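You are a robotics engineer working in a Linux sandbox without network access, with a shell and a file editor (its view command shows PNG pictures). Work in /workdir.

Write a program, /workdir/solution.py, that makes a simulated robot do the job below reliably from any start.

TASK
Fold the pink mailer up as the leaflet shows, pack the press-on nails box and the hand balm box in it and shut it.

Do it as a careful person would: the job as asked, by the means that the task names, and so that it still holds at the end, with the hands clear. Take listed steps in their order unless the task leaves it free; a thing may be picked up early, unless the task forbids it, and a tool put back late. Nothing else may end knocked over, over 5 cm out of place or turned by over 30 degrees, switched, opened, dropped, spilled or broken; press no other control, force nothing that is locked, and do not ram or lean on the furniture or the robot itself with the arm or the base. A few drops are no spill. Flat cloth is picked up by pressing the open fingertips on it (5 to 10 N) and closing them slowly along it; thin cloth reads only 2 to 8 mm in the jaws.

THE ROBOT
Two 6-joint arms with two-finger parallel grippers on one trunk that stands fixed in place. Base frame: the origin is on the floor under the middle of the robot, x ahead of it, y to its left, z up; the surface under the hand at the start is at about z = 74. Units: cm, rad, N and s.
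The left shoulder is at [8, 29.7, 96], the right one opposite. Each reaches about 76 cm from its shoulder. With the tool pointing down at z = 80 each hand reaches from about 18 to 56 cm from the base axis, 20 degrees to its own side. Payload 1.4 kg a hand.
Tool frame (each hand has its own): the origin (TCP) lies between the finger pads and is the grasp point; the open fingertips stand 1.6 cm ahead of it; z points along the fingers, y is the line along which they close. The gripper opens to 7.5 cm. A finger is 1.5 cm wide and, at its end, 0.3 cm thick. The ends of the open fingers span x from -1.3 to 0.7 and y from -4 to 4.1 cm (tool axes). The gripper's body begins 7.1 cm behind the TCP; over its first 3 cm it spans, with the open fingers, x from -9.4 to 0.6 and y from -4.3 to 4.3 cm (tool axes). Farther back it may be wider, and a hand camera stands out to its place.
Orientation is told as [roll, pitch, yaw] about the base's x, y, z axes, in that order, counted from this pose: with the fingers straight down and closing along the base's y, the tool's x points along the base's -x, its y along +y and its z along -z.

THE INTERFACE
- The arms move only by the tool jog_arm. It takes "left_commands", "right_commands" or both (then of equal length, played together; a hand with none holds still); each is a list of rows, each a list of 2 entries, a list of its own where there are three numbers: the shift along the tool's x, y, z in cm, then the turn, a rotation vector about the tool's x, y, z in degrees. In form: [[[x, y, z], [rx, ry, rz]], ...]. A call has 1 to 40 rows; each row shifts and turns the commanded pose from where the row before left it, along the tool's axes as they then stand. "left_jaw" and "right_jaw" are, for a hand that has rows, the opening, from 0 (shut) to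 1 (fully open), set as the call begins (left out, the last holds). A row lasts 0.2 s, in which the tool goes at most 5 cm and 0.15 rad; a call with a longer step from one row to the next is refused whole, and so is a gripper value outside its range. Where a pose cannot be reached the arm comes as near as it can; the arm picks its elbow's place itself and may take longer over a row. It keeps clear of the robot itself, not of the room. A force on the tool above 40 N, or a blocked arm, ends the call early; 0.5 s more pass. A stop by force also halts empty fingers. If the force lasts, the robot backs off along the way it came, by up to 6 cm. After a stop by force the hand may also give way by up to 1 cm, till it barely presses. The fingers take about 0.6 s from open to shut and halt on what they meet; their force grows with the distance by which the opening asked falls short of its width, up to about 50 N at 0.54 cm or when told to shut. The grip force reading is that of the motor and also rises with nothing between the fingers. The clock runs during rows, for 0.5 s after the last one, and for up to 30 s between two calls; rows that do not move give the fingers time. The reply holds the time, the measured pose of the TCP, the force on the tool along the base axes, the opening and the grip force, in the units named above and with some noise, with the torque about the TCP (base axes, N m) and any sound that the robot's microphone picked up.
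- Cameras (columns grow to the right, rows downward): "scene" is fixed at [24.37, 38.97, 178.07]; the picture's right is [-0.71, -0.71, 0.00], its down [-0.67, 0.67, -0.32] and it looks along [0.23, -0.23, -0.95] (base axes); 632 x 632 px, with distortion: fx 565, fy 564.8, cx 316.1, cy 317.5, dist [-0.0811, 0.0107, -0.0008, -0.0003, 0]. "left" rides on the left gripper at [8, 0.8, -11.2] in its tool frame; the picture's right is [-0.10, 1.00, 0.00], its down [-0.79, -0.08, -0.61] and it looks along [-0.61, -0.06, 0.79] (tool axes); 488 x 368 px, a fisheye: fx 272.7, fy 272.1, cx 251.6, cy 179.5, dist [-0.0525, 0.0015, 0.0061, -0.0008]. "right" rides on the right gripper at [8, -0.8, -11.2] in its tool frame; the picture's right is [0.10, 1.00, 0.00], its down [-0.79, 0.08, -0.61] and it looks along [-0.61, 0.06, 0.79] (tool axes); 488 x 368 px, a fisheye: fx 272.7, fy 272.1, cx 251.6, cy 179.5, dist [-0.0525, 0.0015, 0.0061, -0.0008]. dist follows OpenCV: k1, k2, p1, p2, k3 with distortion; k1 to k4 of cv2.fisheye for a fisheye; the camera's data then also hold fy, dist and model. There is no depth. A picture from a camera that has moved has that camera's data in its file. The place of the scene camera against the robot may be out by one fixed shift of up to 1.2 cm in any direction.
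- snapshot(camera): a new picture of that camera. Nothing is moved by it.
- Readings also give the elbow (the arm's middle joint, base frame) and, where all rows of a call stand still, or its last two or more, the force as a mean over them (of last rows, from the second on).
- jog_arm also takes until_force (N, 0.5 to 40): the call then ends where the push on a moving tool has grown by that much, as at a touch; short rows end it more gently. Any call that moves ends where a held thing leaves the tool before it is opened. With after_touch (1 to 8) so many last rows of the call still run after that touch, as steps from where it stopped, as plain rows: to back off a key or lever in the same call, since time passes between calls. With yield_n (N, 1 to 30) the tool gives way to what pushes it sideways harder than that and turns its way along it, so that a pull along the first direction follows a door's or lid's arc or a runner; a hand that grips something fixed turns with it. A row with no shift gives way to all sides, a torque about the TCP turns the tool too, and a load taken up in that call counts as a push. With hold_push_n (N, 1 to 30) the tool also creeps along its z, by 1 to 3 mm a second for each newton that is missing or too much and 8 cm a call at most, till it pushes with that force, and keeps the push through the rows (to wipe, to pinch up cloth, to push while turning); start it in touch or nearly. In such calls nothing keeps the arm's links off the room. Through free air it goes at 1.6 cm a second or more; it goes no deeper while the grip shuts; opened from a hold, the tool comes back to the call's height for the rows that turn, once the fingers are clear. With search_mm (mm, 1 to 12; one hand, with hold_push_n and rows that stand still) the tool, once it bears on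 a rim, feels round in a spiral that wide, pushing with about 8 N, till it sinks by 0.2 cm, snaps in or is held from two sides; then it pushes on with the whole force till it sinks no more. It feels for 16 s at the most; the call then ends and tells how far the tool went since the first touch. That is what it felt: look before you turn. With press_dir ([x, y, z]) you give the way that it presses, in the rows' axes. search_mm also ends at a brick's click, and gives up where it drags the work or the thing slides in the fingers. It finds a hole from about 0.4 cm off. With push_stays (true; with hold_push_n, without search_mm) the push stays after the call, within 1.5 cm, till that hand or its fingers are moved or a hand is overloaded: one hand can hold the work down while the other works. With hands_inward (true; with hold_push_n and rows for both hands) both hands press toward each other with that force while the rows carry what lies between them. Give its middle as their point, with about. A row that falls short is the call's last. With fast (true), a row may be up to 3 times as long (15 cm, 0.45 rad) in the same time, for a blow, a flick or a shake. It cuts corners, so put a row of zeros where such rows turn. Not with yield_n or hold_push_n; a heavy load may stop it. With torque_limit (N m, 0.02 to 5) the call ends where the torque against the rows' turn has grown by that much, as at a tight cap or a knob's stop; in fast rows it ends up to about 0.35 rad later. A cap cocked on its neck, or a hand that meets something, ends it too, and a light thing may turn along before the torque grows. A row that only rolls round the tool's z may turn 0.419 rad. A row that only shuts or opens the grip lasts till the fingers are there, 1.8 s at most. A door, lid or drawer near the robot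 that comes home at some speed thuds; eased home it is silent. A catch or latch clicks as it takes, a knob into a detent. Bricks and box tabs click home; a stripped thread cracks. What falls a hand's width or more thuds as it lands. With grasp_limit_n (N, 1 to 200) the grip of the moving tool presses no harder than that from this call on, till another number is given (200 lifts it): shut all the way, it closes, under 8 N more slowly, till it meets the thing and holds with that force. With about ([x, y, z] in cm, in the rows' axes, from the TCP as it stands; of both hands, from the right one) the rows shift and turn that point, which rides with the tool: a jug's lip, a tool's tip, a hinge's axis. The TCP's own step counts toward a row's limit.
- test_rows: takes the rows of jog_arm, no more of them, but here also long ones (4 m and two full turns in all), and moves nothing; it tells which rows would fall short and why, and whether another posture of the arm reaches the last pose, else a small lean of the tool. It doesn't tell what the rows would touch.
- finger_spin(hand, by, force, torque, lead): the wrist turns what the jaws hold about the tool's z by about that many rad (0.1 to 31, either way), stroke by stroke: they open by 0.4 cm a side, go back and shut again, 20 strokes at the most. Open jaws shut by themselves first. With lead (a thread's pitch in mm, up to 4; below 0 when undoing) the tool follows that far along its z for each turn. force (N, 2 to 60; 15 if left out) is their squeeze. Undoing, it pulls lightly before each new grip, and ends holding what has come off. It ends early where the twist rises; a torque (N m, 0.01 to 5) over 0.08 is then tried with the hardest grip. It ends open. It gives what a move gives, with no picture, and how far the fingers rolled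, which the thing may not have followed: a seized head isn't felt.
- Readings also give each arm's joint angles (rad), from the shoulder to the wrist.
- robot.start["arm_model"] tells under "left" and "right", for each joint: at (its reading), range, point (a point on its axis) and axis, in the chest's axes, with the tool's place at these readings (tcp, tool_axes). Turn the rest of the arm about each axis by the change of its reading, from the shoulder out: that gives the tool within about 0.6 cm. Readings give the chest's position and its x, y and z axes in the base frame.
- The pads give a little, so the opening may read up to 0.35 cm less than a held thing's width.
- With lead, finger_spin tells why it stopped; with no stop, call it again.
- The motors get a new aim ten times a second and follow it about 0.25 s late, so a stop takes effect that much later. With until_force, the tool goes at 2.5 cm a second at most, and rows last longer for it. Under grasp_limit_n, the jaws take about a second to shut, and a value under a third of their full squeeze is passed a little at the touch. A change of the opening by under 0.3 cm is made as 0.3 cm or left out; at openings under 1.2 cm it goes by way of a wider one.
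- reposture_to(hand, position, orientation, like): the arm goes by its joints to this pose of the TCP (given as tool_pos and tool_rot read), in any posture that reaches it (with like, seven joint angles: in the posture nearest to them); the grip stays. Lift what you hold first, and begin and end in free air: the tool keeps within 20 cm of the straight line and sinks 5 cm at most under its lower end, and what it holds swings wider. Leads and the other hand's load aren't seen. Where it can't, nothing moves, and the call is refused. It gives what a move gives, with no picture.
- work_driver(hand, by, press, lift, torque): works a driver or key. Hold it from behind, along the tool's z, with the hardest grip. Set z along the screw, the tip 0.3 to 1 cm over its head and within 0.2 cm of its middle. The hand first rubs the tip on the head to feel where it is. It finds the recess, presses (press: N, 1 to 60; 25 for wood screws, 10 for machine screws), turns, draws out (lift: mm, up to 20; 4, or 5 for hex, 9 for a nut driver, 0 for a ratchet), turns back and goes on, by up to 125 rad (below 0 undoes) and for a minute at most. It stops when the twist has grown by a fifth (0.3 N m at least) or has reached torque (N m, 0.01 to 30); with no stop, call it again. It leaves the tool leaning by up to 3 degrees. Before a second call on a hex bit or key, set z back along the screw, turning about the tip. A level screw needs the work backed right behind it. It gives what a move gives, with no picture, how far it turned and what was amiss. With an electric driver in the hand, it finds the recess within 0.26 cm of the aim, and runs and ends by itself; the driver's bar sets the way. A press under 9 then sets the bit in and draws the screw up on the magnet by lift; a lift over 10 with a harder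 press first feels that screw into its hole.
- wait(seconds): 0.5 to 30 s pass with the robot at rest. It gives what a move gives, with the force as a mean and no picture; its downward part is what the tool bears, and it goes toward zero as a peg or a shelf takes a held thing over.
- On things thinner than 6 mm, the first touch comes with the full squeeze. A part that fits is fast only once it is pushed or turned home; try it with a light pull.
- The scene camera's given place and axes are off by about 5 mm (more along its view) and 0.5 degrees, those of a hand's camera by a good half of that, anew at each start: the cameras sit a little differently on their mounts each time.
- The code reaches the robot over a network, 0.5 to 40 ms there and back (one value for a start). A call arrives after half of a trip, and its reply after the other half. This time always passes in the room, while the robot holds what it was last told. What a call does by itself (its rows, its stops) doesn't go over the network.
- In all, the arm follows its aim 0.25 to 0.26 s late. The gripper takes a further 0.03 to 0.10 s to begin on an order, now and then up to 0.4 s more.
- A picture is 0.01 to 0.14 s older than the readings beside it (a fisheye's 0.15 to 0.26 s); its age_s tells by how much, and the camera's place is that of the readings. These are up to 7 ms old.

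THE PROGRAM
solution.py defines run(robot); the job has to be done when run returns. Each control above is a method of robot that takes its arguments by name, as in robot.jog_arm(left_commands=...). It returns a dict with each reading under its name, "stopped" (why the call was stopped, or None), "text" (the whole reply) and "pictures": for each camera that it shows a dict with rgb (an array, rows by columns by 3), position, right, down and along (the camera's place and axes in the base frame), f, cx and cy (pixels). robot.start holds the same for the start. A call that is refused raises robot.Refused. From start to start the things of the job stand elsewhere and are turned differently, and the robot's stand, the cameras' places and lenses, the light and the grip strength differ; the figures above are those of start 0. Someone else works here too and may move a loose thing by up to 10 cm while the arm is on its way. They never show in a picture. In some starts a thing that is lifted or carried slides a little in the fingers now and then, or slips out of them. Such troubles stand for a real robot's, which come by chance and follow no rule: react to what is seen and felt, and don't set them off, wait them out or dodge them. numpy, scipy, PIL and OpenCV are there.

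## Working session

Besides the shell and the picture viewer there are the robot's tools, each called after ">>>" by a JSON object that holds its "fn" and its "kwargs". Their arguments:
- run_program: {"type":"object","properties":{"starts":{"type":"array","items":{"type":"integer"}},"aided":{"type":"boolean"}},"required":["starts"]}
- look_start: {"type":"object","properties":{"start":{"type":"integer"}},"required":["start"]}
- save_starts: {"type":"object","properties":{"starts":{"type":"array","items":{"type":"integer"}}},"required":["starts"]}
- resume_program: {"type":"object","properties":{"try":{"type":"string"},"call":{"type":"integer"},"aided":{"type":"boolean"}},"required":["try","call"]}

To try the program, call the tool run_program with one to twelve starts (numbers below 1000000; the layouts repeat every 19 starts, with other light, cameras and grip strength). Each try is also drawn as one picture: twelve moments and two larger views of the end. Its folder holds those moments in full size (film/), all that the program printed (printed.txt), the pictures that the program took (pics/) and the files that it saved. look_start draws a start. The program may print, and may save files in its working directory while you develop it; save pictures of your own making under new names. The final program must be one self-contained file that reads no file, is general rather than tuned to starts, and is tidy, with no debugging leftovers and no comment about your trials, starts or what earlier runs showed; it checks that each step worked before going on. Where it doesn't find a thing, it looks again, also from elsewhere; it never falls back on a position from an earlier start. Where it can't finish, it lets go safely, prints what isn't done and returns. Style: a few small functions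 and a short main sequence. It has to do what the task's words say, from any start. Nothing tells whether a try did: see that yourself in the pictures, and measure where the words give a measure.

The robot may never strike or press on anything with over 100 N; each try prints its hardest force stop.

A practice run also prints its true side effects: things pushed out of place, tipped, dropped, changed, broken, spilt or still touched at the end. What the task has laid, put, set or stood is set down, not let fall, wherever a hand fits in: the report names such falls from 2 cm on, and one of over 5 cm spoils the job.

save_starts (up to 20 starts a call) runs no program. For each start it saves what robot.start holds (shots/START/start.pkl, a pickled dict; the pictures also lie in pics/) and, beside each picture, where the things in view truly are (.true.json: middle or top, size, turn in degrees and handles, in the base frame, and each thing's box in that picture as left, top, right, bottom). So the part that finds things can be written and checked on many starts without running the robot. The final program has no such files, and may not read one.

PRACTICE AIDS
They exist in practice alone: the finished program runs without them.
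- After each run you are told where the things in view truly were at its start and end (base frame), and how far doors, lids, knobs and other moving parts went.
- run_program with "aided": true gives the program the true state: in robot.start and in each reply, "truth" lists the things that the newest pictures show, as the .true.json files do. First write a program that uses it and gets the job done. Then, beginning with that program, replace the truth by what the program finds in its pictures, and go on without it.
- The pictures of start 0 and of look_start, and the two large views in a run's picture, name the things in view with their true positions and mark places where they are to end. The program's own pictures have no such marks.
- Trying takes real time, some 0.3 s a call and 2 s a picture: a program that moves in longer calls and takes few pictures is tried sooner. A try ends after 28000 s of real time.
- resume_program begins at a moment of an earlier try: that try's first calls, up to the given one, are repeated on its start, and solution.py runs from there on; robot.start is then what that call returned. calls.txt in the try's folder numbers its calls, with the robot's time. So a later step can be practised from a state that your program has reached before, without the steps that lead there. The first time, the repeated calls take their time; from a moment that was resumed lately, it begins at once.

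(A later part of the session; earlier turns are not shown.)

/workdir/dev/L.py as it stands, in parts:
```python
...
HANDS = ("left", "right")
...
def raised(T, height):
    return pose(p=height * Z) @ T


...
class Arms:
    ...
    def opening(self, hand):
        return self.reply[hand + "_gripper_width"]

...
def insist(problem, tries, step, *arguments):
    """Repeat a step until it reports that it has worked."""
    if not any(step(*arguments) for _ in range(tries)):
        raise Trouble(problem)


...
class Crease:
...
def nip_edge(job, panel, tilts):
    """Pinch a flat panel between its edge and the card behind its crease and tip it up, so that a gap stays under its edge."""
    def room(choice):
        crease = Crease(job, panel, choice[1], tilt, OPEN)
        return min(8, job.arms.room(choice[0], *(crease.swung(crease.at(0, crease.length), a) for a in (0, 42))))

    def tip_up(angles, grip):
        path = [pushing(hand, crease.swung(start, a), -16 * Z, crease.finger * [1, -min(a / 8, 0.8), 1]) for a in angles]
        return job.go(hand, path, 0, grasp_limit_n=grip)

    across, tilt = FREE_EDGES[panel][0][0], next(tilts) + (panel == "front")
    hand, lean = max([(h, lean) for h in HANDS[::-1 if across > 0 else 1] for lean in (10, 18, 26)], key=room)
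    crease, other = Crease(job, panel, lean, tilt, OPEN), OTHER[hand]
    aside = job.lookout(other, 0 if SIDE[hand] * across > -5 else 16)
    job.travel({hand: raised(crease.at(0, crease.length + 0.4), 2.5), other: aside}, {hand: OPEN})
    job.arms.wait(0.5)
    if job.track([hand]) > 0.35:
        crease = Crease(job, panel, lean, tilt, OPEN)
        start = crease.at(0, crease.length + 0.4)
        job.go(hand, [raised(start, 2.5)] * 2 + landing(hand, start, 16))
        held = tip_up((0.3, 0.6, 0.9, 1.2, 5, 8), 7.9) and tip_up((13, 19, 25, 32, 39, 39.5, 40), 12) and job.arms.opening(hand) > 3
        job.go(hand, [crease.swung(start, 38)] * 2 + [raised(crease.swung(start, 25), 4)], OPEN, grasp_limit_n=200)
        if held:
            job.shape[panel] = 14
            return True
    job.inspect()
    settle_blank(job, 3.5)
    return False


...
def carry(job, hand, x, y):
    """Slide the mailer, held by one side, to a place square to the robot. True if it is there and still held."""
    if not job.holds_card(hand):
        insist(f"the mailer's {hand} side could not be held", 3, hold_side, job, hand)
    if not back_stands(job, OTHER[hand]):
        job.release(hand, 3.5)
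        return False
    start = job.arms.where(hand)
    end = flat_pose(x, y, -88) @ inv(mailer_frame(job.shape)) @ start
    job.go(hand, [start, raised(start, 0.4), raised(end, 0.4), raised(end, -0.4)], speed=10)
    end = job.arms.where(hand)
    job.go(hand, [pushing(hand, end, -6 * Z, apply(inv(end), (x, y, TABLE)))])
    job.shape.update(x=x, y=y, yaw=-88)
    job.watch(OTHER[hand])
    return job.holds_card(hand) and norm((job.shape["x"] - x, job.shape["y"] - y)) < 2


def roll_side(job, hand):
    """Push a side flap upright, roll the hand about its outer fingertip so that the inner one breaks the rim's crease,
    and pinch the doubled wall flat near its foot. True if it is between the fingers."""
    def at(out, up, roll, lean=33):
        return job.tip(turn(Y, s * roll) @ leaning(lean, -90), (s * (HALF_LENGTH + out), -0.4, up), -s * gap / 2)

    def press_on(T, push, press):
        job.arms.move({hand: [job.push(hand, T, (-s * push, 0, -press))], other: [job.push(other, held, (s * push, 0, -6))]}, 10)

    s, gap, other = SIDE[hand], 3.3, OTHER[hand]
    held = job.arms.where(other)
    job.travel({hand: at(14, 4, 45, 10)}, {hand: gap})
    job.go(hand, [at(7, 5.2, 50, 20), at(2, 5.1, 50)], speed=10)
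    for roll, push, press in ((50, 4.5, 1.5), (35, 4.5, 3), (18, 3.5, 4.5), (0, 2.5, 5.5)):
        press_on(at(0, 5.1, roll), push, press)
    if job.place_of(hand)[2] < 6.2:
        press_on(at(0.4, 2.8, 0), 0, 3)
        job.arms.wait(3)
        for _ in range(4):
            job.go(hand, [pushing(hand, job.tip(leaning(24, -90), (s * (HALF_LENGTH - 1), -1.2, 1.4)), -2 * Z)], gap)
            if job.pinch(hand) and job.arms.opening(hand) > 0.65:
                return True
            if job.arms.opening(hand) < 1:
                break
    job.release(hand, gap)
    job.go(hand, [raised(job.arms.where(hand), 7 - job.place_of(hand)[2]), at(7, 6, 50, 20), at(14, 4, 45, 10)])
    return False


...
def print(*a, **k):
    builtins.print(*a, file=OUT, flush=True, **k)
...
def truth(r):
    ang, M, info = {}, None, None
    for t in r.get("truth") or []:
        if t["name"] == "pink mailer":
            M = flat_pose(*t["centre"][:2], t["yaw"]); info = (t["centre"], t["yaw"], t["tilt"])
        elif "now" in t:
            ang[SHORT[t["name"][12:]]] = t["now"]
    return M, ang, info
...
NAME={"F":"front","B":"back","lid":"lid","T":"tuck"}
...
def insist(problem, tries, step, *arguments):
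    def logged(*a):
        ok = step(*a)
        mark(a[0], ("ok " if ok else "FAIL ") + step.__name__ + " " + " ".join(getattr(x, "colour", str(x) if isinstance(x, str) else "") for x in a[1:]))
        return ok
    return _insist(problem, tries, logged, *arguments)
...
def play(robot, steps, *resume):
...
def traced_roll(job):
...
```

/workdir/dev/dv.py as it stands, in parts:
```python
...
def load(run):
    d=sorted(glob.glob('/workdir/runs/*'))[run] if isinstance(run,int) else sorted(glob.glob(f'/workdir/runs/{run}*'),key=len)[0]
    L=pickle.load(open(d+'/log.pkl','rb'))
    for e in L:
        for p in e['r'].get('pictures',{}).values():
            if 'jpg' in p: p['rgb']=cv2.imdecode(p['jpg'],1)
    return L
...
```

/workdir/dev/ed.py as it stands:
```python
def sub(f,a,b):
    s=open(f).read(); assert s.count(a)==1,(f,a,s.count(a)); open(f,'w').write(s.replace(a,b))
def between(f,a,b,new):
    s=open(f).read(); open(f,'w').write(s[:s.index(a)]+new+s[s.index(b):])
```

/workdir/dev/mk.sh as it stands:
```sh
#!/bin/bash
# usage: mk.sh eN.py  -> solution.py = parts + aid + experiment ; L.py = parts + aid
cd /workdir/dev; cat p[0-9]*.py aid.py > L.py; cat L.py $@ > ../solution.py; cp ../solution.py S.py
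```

```bash
cd /workdir; for s in 0 11 18 2 4 5 6 9; do echo "== $s"; grep -E '~|carry|hold_side|SOUND|fold_side|!!' runs/072_start$s/out.txt | grep -v "left the tool" | sed -E 's/\| est.*\| true/|/; s/(R|L)[otiFB]=[0-9-]+ ?//g; s/SOUND at call ([0-9]+).*(click|thud).*/\2 \1/' | cut -c1-170; done; cat dev/calls.py; cd dev; python3 calls.py 072_start5 286 345 left
```

```text
== 0
@@ 233 t=304.0 ok hold_side right | ([36.1, 17.7, 74.1], -77.0, 0) F=90 B=90 lid=-1
@@ 244 t=313.7 ok carry right   | ([38.9, 17.5, 74.1], -87.0, 0) F=90 B=90 lid=-1
 ~-0.3,5.2/51: 91 16 34 ~-0.7,5.3/37: 91 36 35 ~-0.8,5.0/21: 91 61 35 ~-0.7,4.6/3: 91 86 35 ~-0.1,2.5/2: 90 98 51 ~-0.6,1.4/1: 90 78 102
   click 279
@@ 282 t=359.1 ok fold_side left  | ([38.6, 17.2, 74.1], -85.0, 0) F=89 B=89 
@@ 293 t=368.7 ok carry left   | ([38.8, 20.8, 74.2], -88.0, 0) F=89 B=89 lid=-1
 ~0.3,4.9/49: 91 26 26 ~-0.9,5.4/37: 91 40 35 ~-0.9,5.3/20: 91 61 35 ~-0.9,4.7/2: 91 89 34 ~-0.5,3.0/2: 90 99 44 ~-0.9,1.9/1: 90 71 109
   click 328
@@ 331 t=413.6 ok fold_side right  | ([38.9, 21.3, 74.1], -88.0, 0) F=87 
@@ 342 t=423.8 ok carry right   | ([34.8, 15.5, 74.2], -88.0, 0) F=89 B=89 
== 11
@@ 233 t=294.5 ok hold_side right | ([35.6, 13.3, 74.1], -81.0, 0) F=90 B=89 lid=-1
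@@ 244 t=303.8 ok carry right   | ([37.4, 13.4, 74.1], -86.0, 0) F=90 B=89 lid=-1
 ~-0.2,5.2/50: 91 28 25 ~-0.5,5.2/37: 91 47 26 ~-0.5,5.1/20: 91 70 26 ~-0.6,4.7/2: 91 95 25 ~0.1,2.8/1: 90 99 48 ~-0.4,1.6/0: 90 77 103
   click 278
@@ 281 t=347.2 ok fold_side left  | ([37.2, 13.1, 74.1], -84.0, 0) F=89 B=89 
@@ 292 t=356.0 ok carry left   | ([37.1, 16.6, 74.2], -88.0, 0) F=89 B=89 lid=-1
 ~0.4,4.7/49: 91 24 30 ~-0.7,5.4/37: 91 39 36 ~-0.6,5.1/20: 91 64 36 ~-0.5,4.4/1: 91 97 35 ~-0.2,2.8/1: 90 99 49 ~-0.5,1.6/0: 90 77 103
   click 326
@@ 329 t=399.8 ok fold_side right  | ([37.1, 16.8, 74.1], -88.0, 0) F=89 
@@ 340 t=409.3 ok carry right   | ([33.8, 14.6, 74.2], -88.0, 0) F=89 B=89 lid=-1
== 18
@@ 264 t=334.8 ok hold_side right | ([37.4, 16.4, 74.2], -90.0, 0) F=90 B=88 
@@ 275 t=344.1 ok carry right   | ([39.6, 16.3, 74.1], -88.0, 0) F=89 B=88 
@@ 290 t=364.2 FAIL fold_side left  | ([39.7, 15.8, 74.1], -88.0, 0) F=90 B=88 
@@ 300 t=372.1 ok carry right   | ([39.8, 16.1, 74.1], -87.0, 0) F=90 B=88 
 ~0.1,5.3/50: 91 41 10 ~-0.3,5.4/36: 91 60 10 ~-0.4,5.3/19: 91 81 10 ~-0.5,5.0/1: 91 96 17 ~-0.0,2.8/1: 90 99 45 ~-0.4,1.6/-0: 90 74 107
   click 335
@@ 338 t=416.1 ok fold_side left  | ([39.9, 16.0, 74.2], -87.0, 0) F=90 B=88 
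@@ 349 t=424.6 ok carry left   | ([39.4, 19.2, 74.1], -89.0, 0) F=90 B=88 
 ~0.7,4.5/49: 91 20 22 ~-0.9,5.5/37: 91 40 31 ~-0.9,5.2/20: 91 63 31 ~-0.8,5.1/2: 91 80 35 ~-0.4,3.7/2: 88 93 45 ~-0.7,1.6/0: 90 72 108
   click 383
@@ 386 t=467.7 ok fold_side right  | ([39.6, 19.6, 74.2], -88.0, 0) F=88 
@@ 397 t=477.0 ok carry right   | ([36.0, 14.7, 74.2], -88.0, 0) F=89 B=89 
== 2
@@ 233 t=294.1 ok hold_side right | ([36.9, 20.4, 74.1], -92.0, 0) F=90 B=90 lid=-2
@@ 244 t=303.4 ok carry right   | ([39.4, 20.0, 74.1], -89.0, 0) F=89 B=90 lid=-2
 ~-0.1,5.1/50: 91 18 18 ~-0.3,5.2/36: 91 45 18 ~-1.0,5.3/20: 91 74 17 ~-1.3,4.9/4: 91 95 20 ~-0.4,2.5/2: 90 98 56 ~-0.8,1.6/1: 90 77 104
   click 279
@@ 282 t=347.3 ok fold_side left  | ([39.4, 19.6, 74.1], -87.0, 0) F=89 B=89 
@@ 293 t=356.0 ok carry left   | ([39.2, 22.9, 74.3], -88.0, 1) F=89 B=89 lid=-1 Lw=-1
 ~0.1,5.3/50: 91 24 26 ~-0.7,5.6/37: 91 38 34 ~-0.6,5.3/20: 91 64 34 ~-0.6,4.5/1: 91 95 33 ~-0.3,2.7/1: 90 99 48 ~-0.7,1.8/0: 90 75 106
   click 328
@@ 331 t=400.9 ok fold_side right  | ([39.3, 23.4, 74.1], -89.0, 0) F=88 B=88 Lw=-1
@@ 342 t=410.9 ok carry right   | ([35.1, 14.1, 74.2], -88.0, 0) F=89 B=89 lid=-1 Lw=-1
== 4
@@ 247 t=311.1 ok hold_side right | ([36.8, 11.9, 74.1], -90.0, 0) F=90 B=89 
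@@ 258 t=320.4 ok carry right   | ([40.1, 11.5, 74.1], -88.0, 0) F=90 B=90 Rw=1
 ~0.4,4.8/50: 91 24 28 ~-0.6,5.4/37: 91 42 33 ~-0.6,5.2/20: 91 63 32 ~-0.6,4.7/2: 91 88 32 ~-0.1,2.7/1: 90 99 46 ~-0.6,1.6/0: 90 69 111
   click 293
@@ 296 t=363.8 ok fold_side left  | ([40.1, 11.3, 74.1], -88.0, 0) F=90 B=89 
@@ 307 t=372.3 ok carry left   | ([39.9, 15.0, 74.1], -88.0, 0) F=90 B=89 Rw=1
 ~0.5,4.7/49: 91 19 27 ~-0.9,5.7/38: 91 34 36 ~-0.9,5.3/20: 91 61 36 ~-0.9,4.7/3: 91 86 38 ~-0.2,2.6/2: 90 99 50 ~-0.8,1.6/0: 90 69 111
   click 342
@@ 345 t=416.0 ok fold_side right  | ([40.0, 15.2, 74.1], -87.0, 0) F=90 B=89 
@@ 356 t=425.2 ok carry right   | ([36.0, 14.6, 74.2], -88.0, 0) F=90 B=89 lid=-1 Rw=1
== 5
@@ 262 t=329.5 ok hold_side right | ([39.4, 8.5, 74.1], -87.0, 0) F=90 B=92 lid=-4
@@ 273 t=338.8 ok carry right   | ([39.6, 8.2, 74.2], -89.0, 0) F=90 B=92 lid=-4
 ~0.5,5.0/49: 91 18 25 ~0.6,5.6/35: 91 31 26 ~0.5,6.1/18: 91 46 29 ~-0.6,5.8/1: 91 64 47 ~-0.5,3.4/2: 91 64 81 ~-0.8,1.7/0: 90 64 115
== 6
@@ 268 t=353.4 ok hold_side right | ([35.1, 11.8, 74.2], -89.0, 0) F=91 B=90 lid=-1
@@ 279 t=362.8 ok carry right   | ([38.8, 11.9, 74.1], -88.0, 0) F=90 B=90 lid=-1
 ~-0.4,5.1/51: 91 22 33 ~-0.7,5.2/37: 91 42 34 ~-0.7,5.1/20: 91 63 33 ~-0.7,4.6/2: 91 91 33 ~-0.2,2.5/1: 90 99 50 ~-0.7,1.6/0: 90 69 111
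   click 314
@@ 317 t=406.2 ok fold_side left  | ([38.5, 11.4, 74.1], -85.0, 0) F=90 B=90 
@@ 328 t=415.4 ok carry left   | ([38.2, 14.7, 74.2], -88.0, 1) F=90 B=90 lid=-2 Lw=-1
 ~0.7,4.6/48: 91 18 24 ~-0.9,5.7/38: 91 34 34 ~-0.9,5.4/21: 91 58 34 ~-0.9,4.9/2: 91 81 37 ~-0.4,3.3/2: 89 98 43 ~-0.8,1.7/0: 90 75 105
   click 362
@@ 365 t=458.3 ok fold_side right  | ([38.4, 15.4, 74.1], -87.0, 0) F=90 B=89 Lw=-1
@@ 376 t=467.1 ok carry right   | ([35.1, 15.2, 74.2], -87.0, 0) F=90 B=89 lid=-1 Lw=-1
== 9
@@ 245 t=317.0 ok hold_side right | ([37.0, 16.0, 74.1], -94.0, 0) F=90 B=90 lid=-1
@@ 256 t=326.3 ok carry right   | ([38.2, 15.8, 74.1], -89.0, 0) F=90 B=90 lid=-1
 ~-0.4,5.4/52: 91 17 37 ~-0.5,5.2/37: 91 37 38 ~-0.6,5.1/20: 91 61 38 ~-0.7,4.7/2: 91 86 38 ~-0.1,2.4/1: 90 98 51 ~-0.7,1.4/0: 90 68 112
   click 291
@@ 294 t=370.3 ok fold_side left  | ([38.1, 15.4, 74.1], -87.0, 0) F=90 B=90 
!! call 300 stopped in row 5 (left hand): the force on the tool passed its limit at 40 N (the readings are from after the stop); the commanded pose is now the measured on
@@ 305 t=379.1 ok carry left   | ([38.2, 18.6, 74.2], -89.0, 0) F=90 B=90 lid=-1
 ~0.9,4.6/49: 91 20 25 ~-0.6,5.3/37: 91 39 36 ~-0.5,5.2/20: 91 61 36 ~-0.6,4.9/2: 91 81 39 ~-0.1,2.7/1: 90 98 50 ~-0.5,1.6/0: 90 70 110
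   click 340
@@ 343 t=423.4 ok fold_side right  | ([38.3, 18.9, 74.1], -89.0, 0) F=90 B=90 
@@ 354 t=432.5 ok carry right   | ([34.2, 14.7, 74.2], -88.0, 0) F=90 B=90 lid=-1
"""calls.py RUN a b hand : tip place in mailer axes per call"""
from dv import *
L=load(sys.argv[1]); h=sys.argv[4]
for i in range(int(sys.argv[2])-1,min(len(L),int(sys.argv[3]))):
    e=L[i]; r=e['r']
    if h+'_tool_pos' not in r:
        _,A,I=truth(r); print(i+1,'snap',list(r.get('pictures',[''])) [0],I,{k:round(v) for k,v in A.items() if k in sys.argv[5:]}); continue
    T=pose(Rotation.from_euler("xyz",r[h+"_tool_rot"]).as_matrix()@DOWN,r[h+"_tool_pos"]); T=forward(h,inverse(h,T)+e['arms']['offset'][h]); M=inv(mailer_frame(e['extra'][0]['shape']))
    print(i+1,e['tag'].split('>')[-1],'tip',apply(M@T,TIP).round(1),'goal',apply(M@e['arms']['goal'][h],TIP).round(1),'w',r[h+'_gripper_width'],'F',r[h+'_ft_force'])
286 travel tip [-22.8  -5.7  11. ] goal [-23.   -5.5  11. ] w 7.5 F [2.6, 1.1, 0.8]
287 snap scene ([39.6, 8.2, 74.1], -90.0, 0) {}
288 snap left ([39.6, 8.2, 74.1], -90.0, 0) {}
289 travel tip [-22.3  -0.3   8.8] goal [-22.2  -0.4   8.8] w 3.35 F [-4.0, -3.5, 0.2]
290 travel tip [-22.2  -0.5   5.1] goal [-22.2  -0.4   5.2] w 3.35 F [0.3, -0.1, 1.1]
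291 wrapped tip [-10.7  -0.1   6.3] goal [-10.3  -0.4   6.4] w 3.34 F [1.0, 2.7, 0.7]
292 press_on tip [-8.8 -0.2  6.3] goal [-7.2 -1.6  6.4] w 3.32 F [0.1, 10.7, 4.7]
293 snap left ([39.6, 8.0, 74.1], -90.0, 0) {}
294 press_on tip [-8.5  0.   6.5] goal [-6.9 -1.9  5.7] w 3.31 F [-3.5, 10.7, 2.9]
295 snap left ([39.6, 7.9, 74.1], -90.0, 0) {}
296 press_on tip [-8.3  0.1  6.6] goal [-7.  -2.2  4.7] w 3.3 F [-4.4, 10.2, 10.3]
297 snap left ([39.7, 7.8, 74.1], -90.0, 0) {}
298 press_on tip [-7.1  0.3  5.9] goal [-7.  -2.1  3.9] w 3.33 F [-2.8, 4.4, 8.4]
299 snap left ([39.7, 7.8, 74.1], -90.0, 0) {}
300 press_on tip [-7.1  0.5  3.4] goal [-8.6 -1.6  2. ] w 3.36 F [-1.0, -0.6, 5.9]
301 snap left ([39.7, 7.8, 74.1], -90.0, 0) {}
302 wait tip [-7.2  0.5  3.3] goal [-8.6 -1.6  2. ] w 3.36 F [1.4, -2.3, 3.9]
303 wrapped tip [-7.3 -0.2  1.8] goal [-8.6 -1.8  1. ] w 3.36 F [-3.6, -0.1, 1.9]
304 pinch tip [-8.1 -0.3  1.7] goal [-8.6 -1.8  1. ] w 0.84 F [-3.1, 0.9, 4.2]
305 snap left ([39.6, 7.9, 74.1], -90.0, 0) {}
306 wrapped tip [-8.2 -0.2  1.8] goal [-8.1 -0.3  1.7] w 0.9 F [1.0, -1.0, -2.9]
307 wrapped tip [-8.1 -0.5  1.5] goal [-9.3 -3.5 -0.3] w 0.9 F [0.6, 0.3, 8.9]
308 wrapped tip [-8.  -0.6  1.4] goal [-9.9 -4.9 -1. ] w 0.91 F [0.5, -1.6, 13.0]
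309 wrapped tip [-8.1 -0.7  1.1] goal [-10.5  -6.3  -1.6] w 0.92 F [0.6, -1.2, 13.8]
310 wrapped tip [-8.1 -1.   0.7] goal [-11.1  -7.8  -2.2] w 0.93 F [1.7, -2.0, 15.0]
311 release tip [-8.1 -0.4  1.1] goal [-8.1 -1.   0.7] w 0.91 F [-1.3, 0.7, -0.3]
312 release tip [-7.9 -0.3  1.1] goal [-8.1 -1.   0.7] w 2.01 F [1.8, -1.1, -1.1]
313 wrapped tip [-7.9 -0.2  1.7] goal [-8.1 -0.3  1.7] w 2.01 F [-0.9, -0.9, -1.3]
314 pinch tip [-8.1 -0.2  1.7] goal [-8.1 -0.3  1.7] w 0.83 F [0.2, 0.1, 0.4]
315 wrapped tip [-8.2 -0.2  1.7] goal [-8.1 -0.2  1.7] w 0.88 F [-1.5, 0.4, -0.1]
316 wrapped tip [-8.1 -0.4  1.4] goal [-9.3 -3.5 -0.3] w 0.88 F [0.5, -0.7, 11.7]
317 wrapped tip [-8.1 -0.6  1.3] goal [-9.9 -4.9 -1. ] w 0.88 F [-0.9, -0.2, 13.3]
318 wrapped tip [-8.1 -0.7  1.2] goal [-10.5  -6.3  -1.6] w 0.88 F [0.3, -0.3, 14.5]
319 wrapped tip [-8.1 -1.   1. ] goal [-11.1  -7.8  -2.2] w 0.89 F [0.6, -1.5, 19.9]
320 release tip [-8.1 -0.2  1.6] goal [-8.1 -1.   1. ] w 0.89 F [-1.7, 0.9, 3.7]
321 release tip [-7.9 -0.2  1.6] goal [-8.1 -1.   1. ] w 1.99 F [-2.6, 0.8, 0.1]
322 wrapped tip [-7.9 -0.1  1.7] goal [-8.1 -0.3  1.7] w 1.99 F [-1.3, -0.2, -2.7]
323 pinch tip [-8.1 -0.1  1.7] goal [-8.1 -0.3  1.7] w 0.83 F [0.3, -0.6, -0.2]
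324 wrapped tip [-8.2 -0.1  1.7] goal [-8.1 -0.1  1.7] w 0.89 F [0.3, 0.3, -0.2]
325 wrapped tip [-8.  -0.4  1.5] goal [-9.3 -3.5 -0.3] w 0.9 F [0.8, -2.5, 7.7]
326 wrapped tip [-8.  -0.5  1.3] goal [-9.9 -4.9 -1. ] w 0.9 F [1.2, -1.9, 12.4]
327 wrapped tip [-8.  -0.7  1.1] goal [-10.5  -6.3  -1.6] w 0.91 F [1.9, -0.4, 14.5]
328 wrapped tip [-8.  -1.3  0.3] goal [-11.1  -7.8  -2.2] w 0.93 F [4.8, -1.2, 10.2]
329 release tip [-8.1 -0.7  0.7] goal [-8.  -1.3  0.3] w 0.93 F [-1.5, 1.4, 0.5]
330 release tip [-7.9 -0.7  0.7] goal [-8.  -1.3  0.3] w 2.03 F [0.2, 0.2, -1.7]
331 wrapped tip [-7.8 -0.3  1.8] goal [-8.1 -0.3  1.7] w 2.03 F [-1.0, 1.3, -3.5]
332 pinch tip [-8.1 -0.3  1.8] goal [-8.1 -0.3  1.7] w 0.83 F [1.6, -1.3, -0.3]
333 wrapped tip [-8.1 -0.3  1.8] goal [-8.1 -0.3  1.8] w 0.88 F [-0.3, 0.4, -0.1]
334 wrapped tip [-8.  -0.5  1.5] goal [-9.3 -3.5 -0.3] w 0.88 F [1.2, -0.8, 8.9]
335 wrapped tip [-8.  -0.6  1.4] goal [-9.9 -4.9 -1. ] w 0.88 F [-0.1, -0.6, 14.2]
336 wrapped tip [-8.1 -0.8  1.3] goal [-10.5  -6.3  -1.6] w 0.88 F [1.8, -1.3, 16.5]
337 wrapped tip [-8.1 -0.9  1.2] goal [-11.1  -7.8  -2.2] w 0.89 F [-0.3, 0.6, 20.2]
338 release tip [-8.1 -0.3  1.7] goal [-8.1 -0.9  1.2] w 0.88 F [-3.9, 1.8, 2.4]
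339 release tip [-7.8 -0.3  1.7] goal [-8.1 -0.9  1.2] w 1.99 F [-0.2, 1.4, 0.5]
340 wrapped tip [-7.9 -0.1  1.8] goal [-8.1 -0.3  1.7] w 1.99 F [-0.9, 0.1, -1.4]
341 pinch tip [-8.2 -0.1  1.8] goal [-8.1 -0.3  1.7] w 0.82 F [1.0, -1.1, -0.2]
342 wrapped tip [-8.2 -0.1  1.8] goal [-8.2 -0.1  1.8] w 0.82 F [-0.6, 0.5, -0.1]
343 wrapped tip [-8.2 -0.1  1.8] goal [-8.2 -0.1  1.8] w 3.33 F [-1.0, 0.8, -1.4]
344 wrapped tip [-8.  -3.6  9. ] goal [-8.2 -3.7  9. ] w 3.32 F [1.8, -1.0, -2.4]
345 wrapped tip [-8.  -3.7  9. ] goal [-8.2 -3.7  9. ] w 3.32 F [1.2, -0.9, -0.8]
```

```bash
cd /workdir/dev; python3 calls.py 072_start9 286 305 left; python3 - <<'E'
from dv import *
L=load('072_start9')
print(L[293]['r'].keys(), L[297]['name'], L[297]['r'].keys()); print(L[299]['r']['text'])
E
grep -E '^(299|300|301)\b' ../runs/072_start9/calls.txt | cut -c1-600
```

```text
286 wrapped tip [-7.6 -0.8  1.4] goal [-8.5 -1.9  1. ] w 3.33 F [-2.7, -1.0, 2.6]
287 pinch tip [-8.2 -0.8  1.4] goal [-8.5 -1.9  1. ] w 0.84 F [-1.8, 0.3, 2.4]
288 snap left ([38.1, 15.4, 74.1], -87.0, 0) {}
289 wrapped tip [-8.3 -0.7  1.4] goal [-8.2 -0.8  1.4] w 0.9 F [-5.1, 1.0, 3.7]
290 wrapped tip [-8.1 -0.9  1.3] goal [-8.9 -3.9 -0.2] w 0.93 F [0.5, 0.6, 10.3]
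291 wrapped tip [-8.1 -1.   1.1] goal [-9.2 -5.3 -0.9] w 0.93 F [1.4, 0.3, 13.0]
292 wrapped tip [-8.2 -0.7  1.3] goal [-8.1 -1.   1.1] w 0.87 F [-0.3, -0.2, 1.4]
293 wrapped tip [-8.2 -0.7  1.3] goal [-8.1 -1.   1.1] w 0.87 F [0.9, 0.1, 0.1]
294 wrapped tip [-8.2 -0.7  1.3] goal [-8.1 -1.   1.1] w 0.84 F [1.0, 0.0, -1.7]
295 back_stands tip [-8.2 -0.7  1.3] goal [-8.1 -1.   1.1] w 0.84 F [0.9, -0.3, -1.2]
296 back_stands tip [-8.2 -0.7  1.3] goal [-8.1 -1.   1.1] w 0.84 F [0.6, -0.3, -0.7]
297 back_stands tip [-8.2 -0.7  1.3] goal [-8.1 -1.   1.1] w 0.84 F [1.0, 0.2, -1.4]
298 snap scene ([38.1, 15.5, 74.2], -87.0, 0) {}
299 snap right ([38.1, 15.5, 74.2], -87.0, 0) {}
300 wrapped tip [-11.8   0.    1.2] goal [-11.8   0.1   0.9] w 0.84 F [0.4, 0.2, 1.0]
301 wrapped tip [-12.   -0.1   1.1] goal [-13.1  -2.4  -0. ] w 0.84 F [3.6, -1.1, 8.6]
302 watch tip [-8.8 -0.7  1.1] goal [-9.8 -3.  -0. ] w 0.84 F [2.7, -2.3, 7.8]
303 watch tip [-8.8 -0.7  1.1] goal [-9.8 -3.  -0. ] w 0.84 F [2.3, -1.6, 7.4]
304 snap scene ([38.2, 18.6, 74.2], -89.0, 0) {}
305 snap right ([38.2, 18.6, 74.2], -89.0, 0) {}
dict_keys(['stopped', 'text', 'time_s', 'left_tool_pos', 'left_tool_rot', 'left_ft_force', 'left_wrist_torque', 'left_gripper_width', 'left_finger_force', 'left_joint angles', 'left_elbow', 'right_tool_pos', 'right_tool_rot', 'right_ft_force', 'right_wrist_torque', 'right_gripper_width', 'right_finger_force', 'right_joint angles', 'right_elbow', "right joints allow a turn about the tool's z of", 'chest position', 'chest axes', 'truth', 'pictures']) snapshot dict_keys(['stopped', 'text', 'taken', 'truth', 'pictures'])
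time_s: 376.8
left_tool_pos: [37.22, 27.5, 76.7]
left_tool_rot: [0.042, -0.421, 0.003]
left_ft_force: [0.4, 0.2, 1.0]
left_wrist_torque: [0.07, -0.03, 0.02]
left_gripper_width: 0.84
left_finger_force: 58.9
left_joint angles: [0.112, 0.342, 0.0, 2.412, -0.024, 1.66, 0.105]
left_elbow: [16.82, 28.81, 120.91]
right_tool_pos: [33.15, -8.53, 86.09]
right_tool_rot: [0.028, -0.516, 0.976]
right_ft_force: [0.0, -0.4, -1.1]
right_wrist_torque: [0.01, 0.01, -0.04]
right_gripper_width: 7.51
right_finger_force: 0.2
right_joint angles: [0.613, 0.133, 0.0, 2.215, 0.314, 1.368, -0.321]
right_elbow: [10.49, -26.79, 122.19]
left joints allow a turn about the tool's z of: [2.269, -1.92]
chest position: [0.0, 0.01, 95.99]
chest axes: [[1.0, 0.0, 0.0], [0.0, 1.0, 0.0], [0.0, 0.0, 1.0]]
stops so far: 1, the hardest at 40 N
stopped in row 5 (left hand): the force on the tool passed its limit at 40 N (the readings are from after the stop); the commanded pose is now the measured one
299 374.8 s snapshot
300 376.8 s jog_arm
301 377.5 s jog_arm
```

```bash
cd /workdir/dev; cat >> aid.py <<'E'

def key_of(r):
    return str((r.get("time_s"), r.get("left_tool_pos"), [(c, np.round(p["position"], 1).tolist()) for c, p in r.get("pictures", {}).items() if "time_s" not in r]))
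def resumed(robot):
    """The (run, call) that this resume starts from, by the index that rs.py writes."""
    return pickle.load(open("/workdir/dev/resume.pkl", "rb"))[key_of(robot.start)] if "robot_dev" not in sys.modules else ()
E
cat > rs.py <<'E'
"""rs.py RUN:n ... : index of resume points for resumed(robot)"""
import robot_dev
from L import *
index={}
for a in sys.argv[1:]:
    run,n=a.split(':'); r=pickle.load(open(f'/workdir/runs/{run}/log.pkl','rb'))[int(n)-1]['r']; index[key_of(r)]=(run,int(n)); print(a,key_of(r))
pickle.dump(index,open('resume.pkl','wb'))
E
python3 - <<'E'
from ed import *
sub('p7_fold.py','raised(end, 0.4), raised(end, -0.4)]','raised(end, 0.4), end, raised(end, -0.3)]')
sub('p7_fold.py','((50, 4.5, 1.5), (35, 4.5, 3), (18, 3.5, 4.5), (0, 2.5, 5.5))','((50, 7, 1.5), (35, 7, 3.5), (18, 5, 5), (0, 3.5, 6))')
E
cat > e10.py <<'E'


def steps(job):
    if "robot_dev" not in sys.modules: traced_roll(job)
    for hand, y in (("left", job.shape["y"]), ("right", min(job.shape["y"] + 3, 23))):
        insist(f"the {hand} wall would not fold", 5, fold_side, job, hand, y)


def run(robot):
    play(robot, steps, *resumed(robot))
E
./mk.sh e10.py; python3 rs.py 072_start5:262 072_start9:245 072_start18:264 072_start6:268; sed -n '/ok carry right/,/FAIL fold_side/p' ../runs/072_start18/out.txt | head -2 | cut -c1-250;  python3 calls.py 072_start18 276 290 left Lo Lt Li
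```

```text
072_start5:262 (329.5, [40.84, 16.32, 79.55], [])
072_start9:245 (317.0, [40.59, 24.47, 77.85], [])
072_start18:264 (334.8, [39.36, 25.03, 79.0], [])
072_start6:268 (353.4, [37.9, 20.64, 77.25], [])
@@ 275 t=344.1 ok carry right   | est 38.2 16.7 -87.2 RB=102 RF=99 B=88 Li=14 | true ([39.6, 16.3, 74.1], -88.0, 0) F=89 B=88 Ri=13 RF=90 RB=90
@@ 290 t=364.2 FAIL fold_side left  | est 38.4 16.3 -87.8 RB=102 B=88 Li=14 | true ([39.7, 15.8, 74.1], -88.0, 0) F=90 B=88 Lt=1 Ri=13 Li=1 RF=91 LF=100 RB=91
276 travel tip [-20.8   0.    8.5] goal [-20.8  -0.    8.7] w 4.0 F [-5.7, -4.4, 0.6]
277 travel tip [-20.8   0.    2.6] goal [-20.8  -0.    2.7] w 4.0 F [-1.1, -1.6, 1.9]
278 wrapped tip [-19.2   0.1   1.3] goal [-18.2  -0.    1.6] w 4.03 F [2.6, 5.4, -1.2]
279 sweep tip [-16.7  -0.2   3.6] goal [-16.6  -0.1   3.9] w 4.0 F [1.4, 1.6, -2.6]
280 sweep tip [-15.3   0.    6.9] goal [-15.3   0.    7.1] w 4.0 F [2.7, 2.6, -0.9]
281 sweep tip [-13.1  -0.    9.5] goal [-13.    0.    9.5] w 4.0 F [4.1, 3.5, -1.1]
282 sweep tip [-10.    0.1  11. ] goal [-10.    0.1  10.8] w 4.0 F [4.3, 3.1, -1.2]
283 sweep tip [-6.7 -0.1 11.2] goal [-6.7 -0.  11. ] w 4.0 F [3.6, 2.2, -1.7]
284 sweep tip [-6.7  0.  11.1] goal [-6.7 -0.  10.9] w 4.0 F [2.4, 2.5, 1.4]
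285 wait tip [-6.7  0.  11.1] goal [-6.7 -0.  10.9] w 4.0 F [1.0, 1.1, 1.0]
286 wrapped tip [-19.8   0.    8.5] goal [-19.8  -0.    8.5] w 4.0 F [-3.0, -3.9, -1.3]
287 travel tip [-22.9  -5.7  11.2] goal [-23.   -5.5  11. ] w 4.0 F [3.8, 1.7, 0.5]
288 travel tip [-23.   -5.7  11.1] goal [-23.   -5.5  11. ] w 7.49 F [1.7, 0.3, -0.9]
289 snap scene ([39.7, 15.8, 74.1], -88.0, 0) {'Li': 1, 'Lt': 1}
290 snap left ([39.7, 15.8, 74.1], -88.0, 0) {'Li': 1, 'Lt': 1}
```

>>> {"fn": "resume_program", "kwargs": {"try": "072_start5", "call": 262, "aided": true}}

```text
start 5: the program crashed; ended at 330 s after 0 calls; force stops 0; side effects: order box right front ear is still touched; order box right back ear is still touched; picture: runs/073_start5/film.png
truly, at the start (base frame, cm): pink mailer middle [22.4, 12.5, 74.1], turned -80.0 degrees; press-on nails box middle [55.6, -18.8, 75.6], turned -180.0 degrees; pink mailer inside top [22.8, 12.6, 74.3], turned -80.0 degrees; hand balm box middle [55.7, -28.1, 75.6], turned -180.0 degrees; pink mailer back wall middle [30.9, 14.1, 74.1], turned to -0.0 degrees (shut 90.0, open 0.0); pink mailer right back ear middle [32.7, 2.7, 74.1], turned to 0.0 degrees (shut 90.0, open 0.0); pink mailer lid middle [39.1, 15.5, 74.1], turned to -0.0 degrees (shut 90.0, open 0.0); pink mailer right lid wing middle [41.0, 5.4, 74.1], turned to 0.0 degrees (shut 90.0, open 0.0); guest towel middle [23.6, -44.0, 76.1], its own corners [[19.2, -39.2, 74.3], [25.2, -45.5, 74.6], [31.5, -54.0, 74.6], [28.8, -33.4, 74.5]], 35% lying open; pink mailer right outer wall middle [24.6, 0.5, 74.1], turned to -0.0 degrees (shut 90.0, open 0.0); pink mailer right wall top middle [25.2, -2.7, 74.1], turned to 0.0 degrees (shut 90.0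, open 0.0); pink mailer left back ear middle [28.7, 25.3, 74.1], turned to 0.0 degrees (shut 90.0, open 0.0); pink mailer tuck flap middle [47.0, 17.0, 74.1], turned to -0.0 degrees (shut 90.0, open 0.0); pink mailer left lid wing middle [37.4, 25.7, 74.1], turned to 0.0 degrees (shut 90.0, open 0.0); pink mailer right inner wall middle [25.7, -5.8, 74.1], turned to 0.0 degrees (shut 90.0, open 0.0); pink mailer front wall middle [14.0, 11.0, 74.1], turned to 0.0 degrees (shut 90.0, open 0.0)
truly, at the end (base frame, cm): pink mailer middle [39.4, 8.5, 74.1], turned -87.0 degrees; press-on nails box middle [55.6, -18.8, 75.6], turned -180.0 degrees; pink mailer inside top [39.8, 8.5, 74.3], turned -87.0 degrees; hand balm box middle [55.7, -28.1, 75.6], turned -180.0 degrees; pink mailer left back ear middle [41.9, 17.6, 76.8], turned to 90.2 degrees (shut 90.0, open 0.0); pink mailer right front ear middle [36.8, -0.6, 76.9], turned to 92.4 degrees (shut 90.0, open 0.0); pink mailer right back ear middle [42.9, -0.2, 76.8], turned to 92.3 degrees (shut 90.0, open 0.0); pink mailer right outer wall middle [40.1, -3.7, 74.2], turned to 0.0 degrees (shut 90.0, open 0.0); pink mailer left front ear middle [35.7, 16.9, 76.9], turned to 99.4 degrees (shut 90.0, open 0.0); pink mailer left outer wall middle [38.7, 20.7, 74.2], turned to 0.0 degrees (shut 90.0, open 0.0); pink mailer right wall top middle [40.3, -7.0, 74.2], turned to 0.1 degrees (shut 90.0, open 0.0); pink mailer left wall top middle [38.5, 24.0, 74.2], turned to 0.1 degrees (shut 90.0, open 0.0); pink mailer left lid wing middle [44.3, 19.1, 85.5], turned to 0.0 degrees (shut 90.0, open 0.0); pink mailer back wall middle [44.9, 8.8, 77.1], turned to 92.4 degrees (shut 90.0, open 0.0); pink mailer right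 inner wall middle [40.5, -10.1, 74.8], turned to 13.1 degrees (shut 90.0, open 0.0); pink mailer front wall middle [33.8, 8.2, 77.0], turned to 90.1 degrees (shut 90.0, open 0.0)
truly, parts that move: pink mailer back wall turns from 90 (shut) to 0 (open) degrees: -0 at the start, -0 to 92.4 on the way, 92.4 at the end; pink mailer right back ear turns from 90 (shut) to 0 (open) degrees: 0 at the start, 0 to 172 on the way, 92.3 at the end; pink mailer lid turns from 90 (shut) to 0 (open) degrees: -0 at the start, -3.6 to 0.1 on the way, -3.6 at the end; pink mailer right lid wing turns from 90 (shut) to 0 (open) degrees: 0 at the start, 0 to 0.1 on the way, 0.1 at the end; pink mailer right outer wall turns from 90 (shut) to 0 (open) degrees: -0 at the start, -0.1 to 0.1 on the way, 0 at the end; pink mailer right wall top turns from 90 (shut) to 0 (open) degrees: 0 at the start, 0 to 5.4 on the way, 0.1 at the end; pink mailer left back ear turns from 90 (shut) to 0 (open) degrees: 0 at the start, 0 to 172 on the way, 90.2 at the end; pink mailer tuck flap turns from 90 (shut) to 0 (open) degrees: -0 at the start, -0 to -0 on the way, 0 at the end
Traceback (most recent call last):
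  File "solution.py", line 1463, in run
    play(robot, steps, *resumed(robot))
                        ~~~~~~~^^^^^^^
  File "solution.py", line 1453, in resumed
    return pickle.load(open("/workdir/dev/resume.pkl", "rb"))[key_of(robot.start)] if "robot_dev" not in sys.modules else ()
           ~~~~~~~~~~~~~~~~~~~~~~~~~~~~~~~~~~~~~~~~~~~~~~~~~~^^^^^^^^^^^^^^^^^^^^^
KeyError: '(329.5, [40.85, 16.33, 79.55], [])'
```

```bash
cd /workdir/dev; cat ../runs/073*/out.txt | cut -c1-200; cat > n2.py <<'E'
"""nip stats: openings after the two closing calls, and the true rest angle"""
import robot_dev
from L import *
import glob
for d in sorted(sum((glob.glob('/workdir/runs/'+g) for g in sys.argv[1:]),[])):
    try: L=pickle.load(open(d+'/log.pkl','rb'))
    except Exception: continue
    out=[]
    for l in open(d+'/out.txt'):
        m=re.match(r'@@ (\d+) t=\S+ (ok|FAIL) nip_edge (.*?) +\|',l)
        if not m: continue
        n=int(m[1]); panel=m[3]; k=[k for k,v in NAME.items() if v==panel][0]
        ups=[e for e in L[max(0,n-12):n] if e['tag'].endswith('tip_up')][-2:]
        if not ups: continue
        h=min(HANDS,key=lambda h:ups[-1]['r'][h+'_tool_pos'][2])
        later=[truth(e['r'])[1].get(k) for e in L[n-1:n+25] if e['name']=='snapshot']; later=[a for a in later if a is not None]
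        out.append(f"{k}{'' if m[2]=='ok' else '!'} "+"/".join(f"{e['r'][h+'_gripper_width']:.1f}" for e in ups)+f"={later[0]:.0f}")
    print(d[14:].replace('_start','_'),*out,sep='; ')
E
python3 n2.py '071*' '072*'
```

```text
071_0; Ri 6.6/5.7=14; RB 6.4/4.8=14; Li 6.5/5.2=14; LB 6.5/4.9=19; F 6.6/4.9=13
071_11; Ri 6.5/5.2=12; RB 6.7/4.8=19; Li 6.7/4.8=6; LB 6.6/4.8=19; F 6.8/5.0=17
071_13; Ri 6.8/5.7=15; RB 6.9/5.3=21; Li 6.7/5.6=12; LB 6.5/4.8=16; F 6.9/5.1=18
071_18; Ri 6.7/5.2=12; RB 6.8/3.5=0; Li 6.8/5.7=13; LB! 5.7/2.3=0; LB 6.8/4.8=13; F 6.7/4.5=12
071_2; Ri 6.4/5.6=16; RB 6.9/3.5=1; Li 6.7/4.9=8; LB 6.6/5.0=19; F 6.5/3.8=12
071_4; Ri 6.6/5.6=14; RB 6.8/4.8=13; Li 6.8/4.1=-0; LB 6.9/4.8=13; F 6.8/4.7=15
071_5; Ri 6.7/5.7=13; RB 6.5/5.0=14; Li 6.5/5.2=15; LB 6.6/4.8=14; F 6.9/5.0=17
071_6; Ri 6.6/5.6=15; RB 6.6/4.8=14; Li 6.6/5.2=15; LB 6.9/4.4=6; F 6.5/4.8=15
071_7; Ri 6.5/5.7=12; RB 6.8/4.8=14; Li 6.6/5.2=13; LB 6.7/4.8=14; F 6.8/4.9=16
071_9; Ri 6.8/5.2=13; RB 6.8/4.8=14; Li 6.8/5.2=13; LB 6.5/5.0=18; F 6.7/4.9=16
072_0; Ri 6.6/5.6=14; RB 6.9/4.8=15; Li 6.5/5.6=15; LB 6.6/4.8=14; F 6.5/4.7=16
072_11; Ri 6.6/5.1=12; RB 6.8/5.1=16; Li 6.5/4.8=9; LB 6.7/5.1=15; F 6.6/4.8=16
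072_18; Ri 6.8/5.7=13; RB 6.7/4.8=13; Li 6.6/3.5=-0; LB 6.8/3.8=6; F 6.8/4.4=13
072_2; Ri 6.6/5.7=13; RB 6.9/5.1=20; Li 7.0/4.5=5; LB 6.8/5.0=20; F 6.6/4.7=15
072_4; Ri 6.6/5.3=12; RB 6.7/4.7=17; Li 6.5/5.7=14; LB 6.8/5.0=19; F! 6.8/2.5=15; F 6.2/5.2=24
072_5; Ri 6.7/5.7=13; RB 6.2/4.8=14; Li 6.7/4.4=8; LB 6.8/5.3=20; F 6.8/5.0=17
072_6; Ri 6.9/5.6=14; RB 6.7/5.0=19; Li 6.9/5.7=14; LB 7.0/4.8=22; F 6.8/5.0=16
072_9; Ri 6.6/5.1=13; RB 6.6/4.8=17; Li 7.0/5.2=16; LB 6.7/5.0=19; F 6.7/4.5=15
```

```bash
cd /workdir/dev; python3 - <<'E'
from ed import *
sub('aid.py','''str((r.get("time_s"), r.get("left_tool_pos"), [(c, np.round(p["position"], 1).tolist()) for c, p in r.get("pictures", {}).items() if "time_s" not in r]))''','''(r["time_s"], *r["left_tool_pos"]) if "time_s" in r else (0, *list(r["pictures"].values())[0]["position"])''')
sub('aid.py','''    return pickle.load(open("/workdir/dev/resume.pkl", "rb"))[key_of(robot.start)] if "robot_dev" not in sys.modules else ()''','''    index = pickle.load(open("/workdir/dev/resume.pkl", "rb"))
    return index[min(index, key=lambda k: norm(np.subtract(k, key_of(robot.start))))]''')
sub('p7_fold.py','''        held = tip_up((0.3, 0.6, 0.9, 1.2, 5, 8), 7.9) and tip_up((13, 19, 25, 32, 39, 39.5, 40), 12) and job.arms.opening(hand) > 3
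''','''        tipped = tip_up((0.3, 0.6, 0.9, 1.2, 5, 8), 7.9) and tip_up((13, 19, 25, 32, 39, 39.5, 40), 12)
        held = tipped and job.arms.opening(hand) > (3 if panel == "front" else crease.length - 0.9)
''')
E
./mk.sh e10.py; python3 rs.py 072_start5:262 072_start9:245 072_start18:264 072_start6:268; python3 -c "
import robot_dev
from L import *
r=pickle.load(open('/workdir/runs/072_start9/log.pkl','rb'))[244]['r']
print(resumed(type('R',(),{'start':r})))"
```

```text
072_start5:262 (329.5, 40.84, 16.32, 79.55)
072_start9:245 (317.0, 40.59, 24.47, 77.85)
072_start18:264 (334.8, 39.36, 25.03, 79.0)
072_start6:268 (353.4, 37.9, 20.64, 77.25)
('072_start9', 245)
```

>>> {"fn": "resume_program", "kwargs": {"try": "072_start5", "call": 262, "aided": true}}

```text
start 5: the program ran to its end; ended at 423 s after 85 calls; force stops 0; side effects: none; picture: runs/074_start5/film.png
truly, at the start (base frame, cm): pink mailer middle [22.4, 12.5, 74.1], turned -80.0 degrees; press-on nails box middle [55.6, -18.8, 75.6], turned -180.0 degrees; pink mailer inside top [22.8, 12.6, 74.3], turned -80.0 degrees; hand balm box middle [55.7, -28.1, 75.6], turned -180.0 degrees; pink mailer back wall middle [30.9, 14.1, 74.1], turned to -0.0 degrees (shut 90.0, open 0.0); pink mailer right back ear middle [32.7, 2.7, 74.1], turned to 0.0 degrees (shut 90.0, open 0.0); pink mailer lid middle [39.1, 15.5, 74.1], turned to -0.0 degrees (shut 90.0, open 0.0); pink mailer right lid wing middle [41.0, 5.4, 74.1], turned to 0.0 degrees (shut 90.0, open 0.0); guest towel middle [23.6, -44.0, 76.1], its own corners [[19.2, -39.2, 74.3], [25.2, -45.5, 74.6], [31.5, -54.0, 74.6], [28.8, -33.4, 74.5]], 35% lying open; pink mailer right outer wall middle [24.6, 0.5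, 74.1], turned to -0.0 degrees (shut 90.0, open 0.0); pink mailer right wall top middle [25.2, -2.7, 74.1], turned to 0.0 degrees (shut 90.0, open 0.0); pink mailer left back ear middle [28.7, 25.3, 74.1], turned to 0.0 degrees (shut 90.0, open 0.0); pink mailer tuck flap middle [47.0, 17.0, 74.1], turned to -0.0 degrees (shut 90.0, open 0.0); pink mailer left lid wing middle [37.4, 25.7, 74.1], turned to 0.0 degrees (shut 90.0, open 0.0); pink mailer right inner wall middle [25.7, -5.8, 74.1], turned to 0.0 degrees (shut 90.0, open 0.0); pink mailer front wall middle [14.0, 11.0, 74.1], turned to 0.0 degrees (shut 90.0, open 0.0)
truly, at the end (base frame, cm): pink mailer middle [39.3, 8.0, 74.1], turned -90.0 degrees; press-on nails box middle [55.6, -18.8, 75.6], turned -180.0 degrees; hand balm box middle [55.7, -28.1, 75.6], turned -180.0 degrees; pink mailer left inner wall middle [39.3, 18.3, 80.5], turned to 71.4 degrees (shut 90.0, open 0.0); pink mailer right front ear middle [36.3, -1.0, 76.9], turned to 90.9 degrees (shut 90.0, open 0.0); pink mailer left front ear middle [36.1, 16.9, 76.9], turned to 90.0 degrees (shut 90.0, open 0.0); pink mailer left wall top middle [39.2, 20.9, 79.1], turned to 34.2 degrees (shut 90.0, open 0.0); pink mailer left outer wall middle [39.2, 19.1, 76.4], turned to 51.8 degrees (shut 90.0, open 0.0); pink mailer front wall middle [33.7, 7.9, 77.0], turned to 89.8 degrees (shut 90.0, open 0.0); pink mailer right outer wall middle [39.4, -4.3, 74.2], turned to 0.0 degrees (shut 90.0, open 0.0); pink mailer left back ear middle [45.0, 17.0, 77.9], turned to 90.0 degrees (shut 90.0, open 0.0); pink mailer right back ear middle [45.2, -0.9, 77.9], turned to 90.7 degrees (shut 90.0, open 0.0); pink mailer right wall top middle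 [39.5, -7.5, 74.2], turned to 0.1 degrees (shut 90.0, open 0.0); pink mailer right inner wall middle [39.5, -10.6, 74.8], turned to 13.1 degrees (shut 90.0, open 0.0); pink mailer back wall middle [47.0, 8.0, 76.3], turned to 46.1 degrees (shut 90.0, open 0.0); pink mailer left lid wing middle [53.0, 18.4, 82.1], turned to -1.4 degrees (shut 90.0, open 0.0)
truly, parts that move: pink mailer back wall turns from 90 (shut) to 0 (open) degrees: -0 at the start, -0 to 92.4 on the way, 46.1 at the end; pink mailer right back ear turns from 90 (shut) to 0 (open) degrees: 0 at the start, 0 to 93.1 on the way, 90.7 at the end; pink mailer lid turns from 90 (shut) to 0 (open) degrees: -0 at the start, -3.6 to -0 on the way, -3.6 at the end; pink mailer right lid wing turns from 90 (shut) to 0 (open) degrees: 0 at the start, 0 to 0.1 on the way, 0.1 at the end; pink mailer right outer wall turns from 90 (shut) to 0 (open) degrees: -0 at the start, -0 to 0.1 on the way, 0 at the end; pink mailer right wall top turns from 90 (shut) to 0 (open) degrees: 0 at the start, 0 to 0.1 on the way, 0.1 at the end; pink mailer left back ear turns from 90 (shut) to 0 (open) degrees: 0 at the start, 0 to 110 on the way, 90 at the end; pink mailer tuck flap turns from 90 (shut) to 0 (open) degrees: -0 at the start, -0 to -0 on the way, -0 at the end
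```

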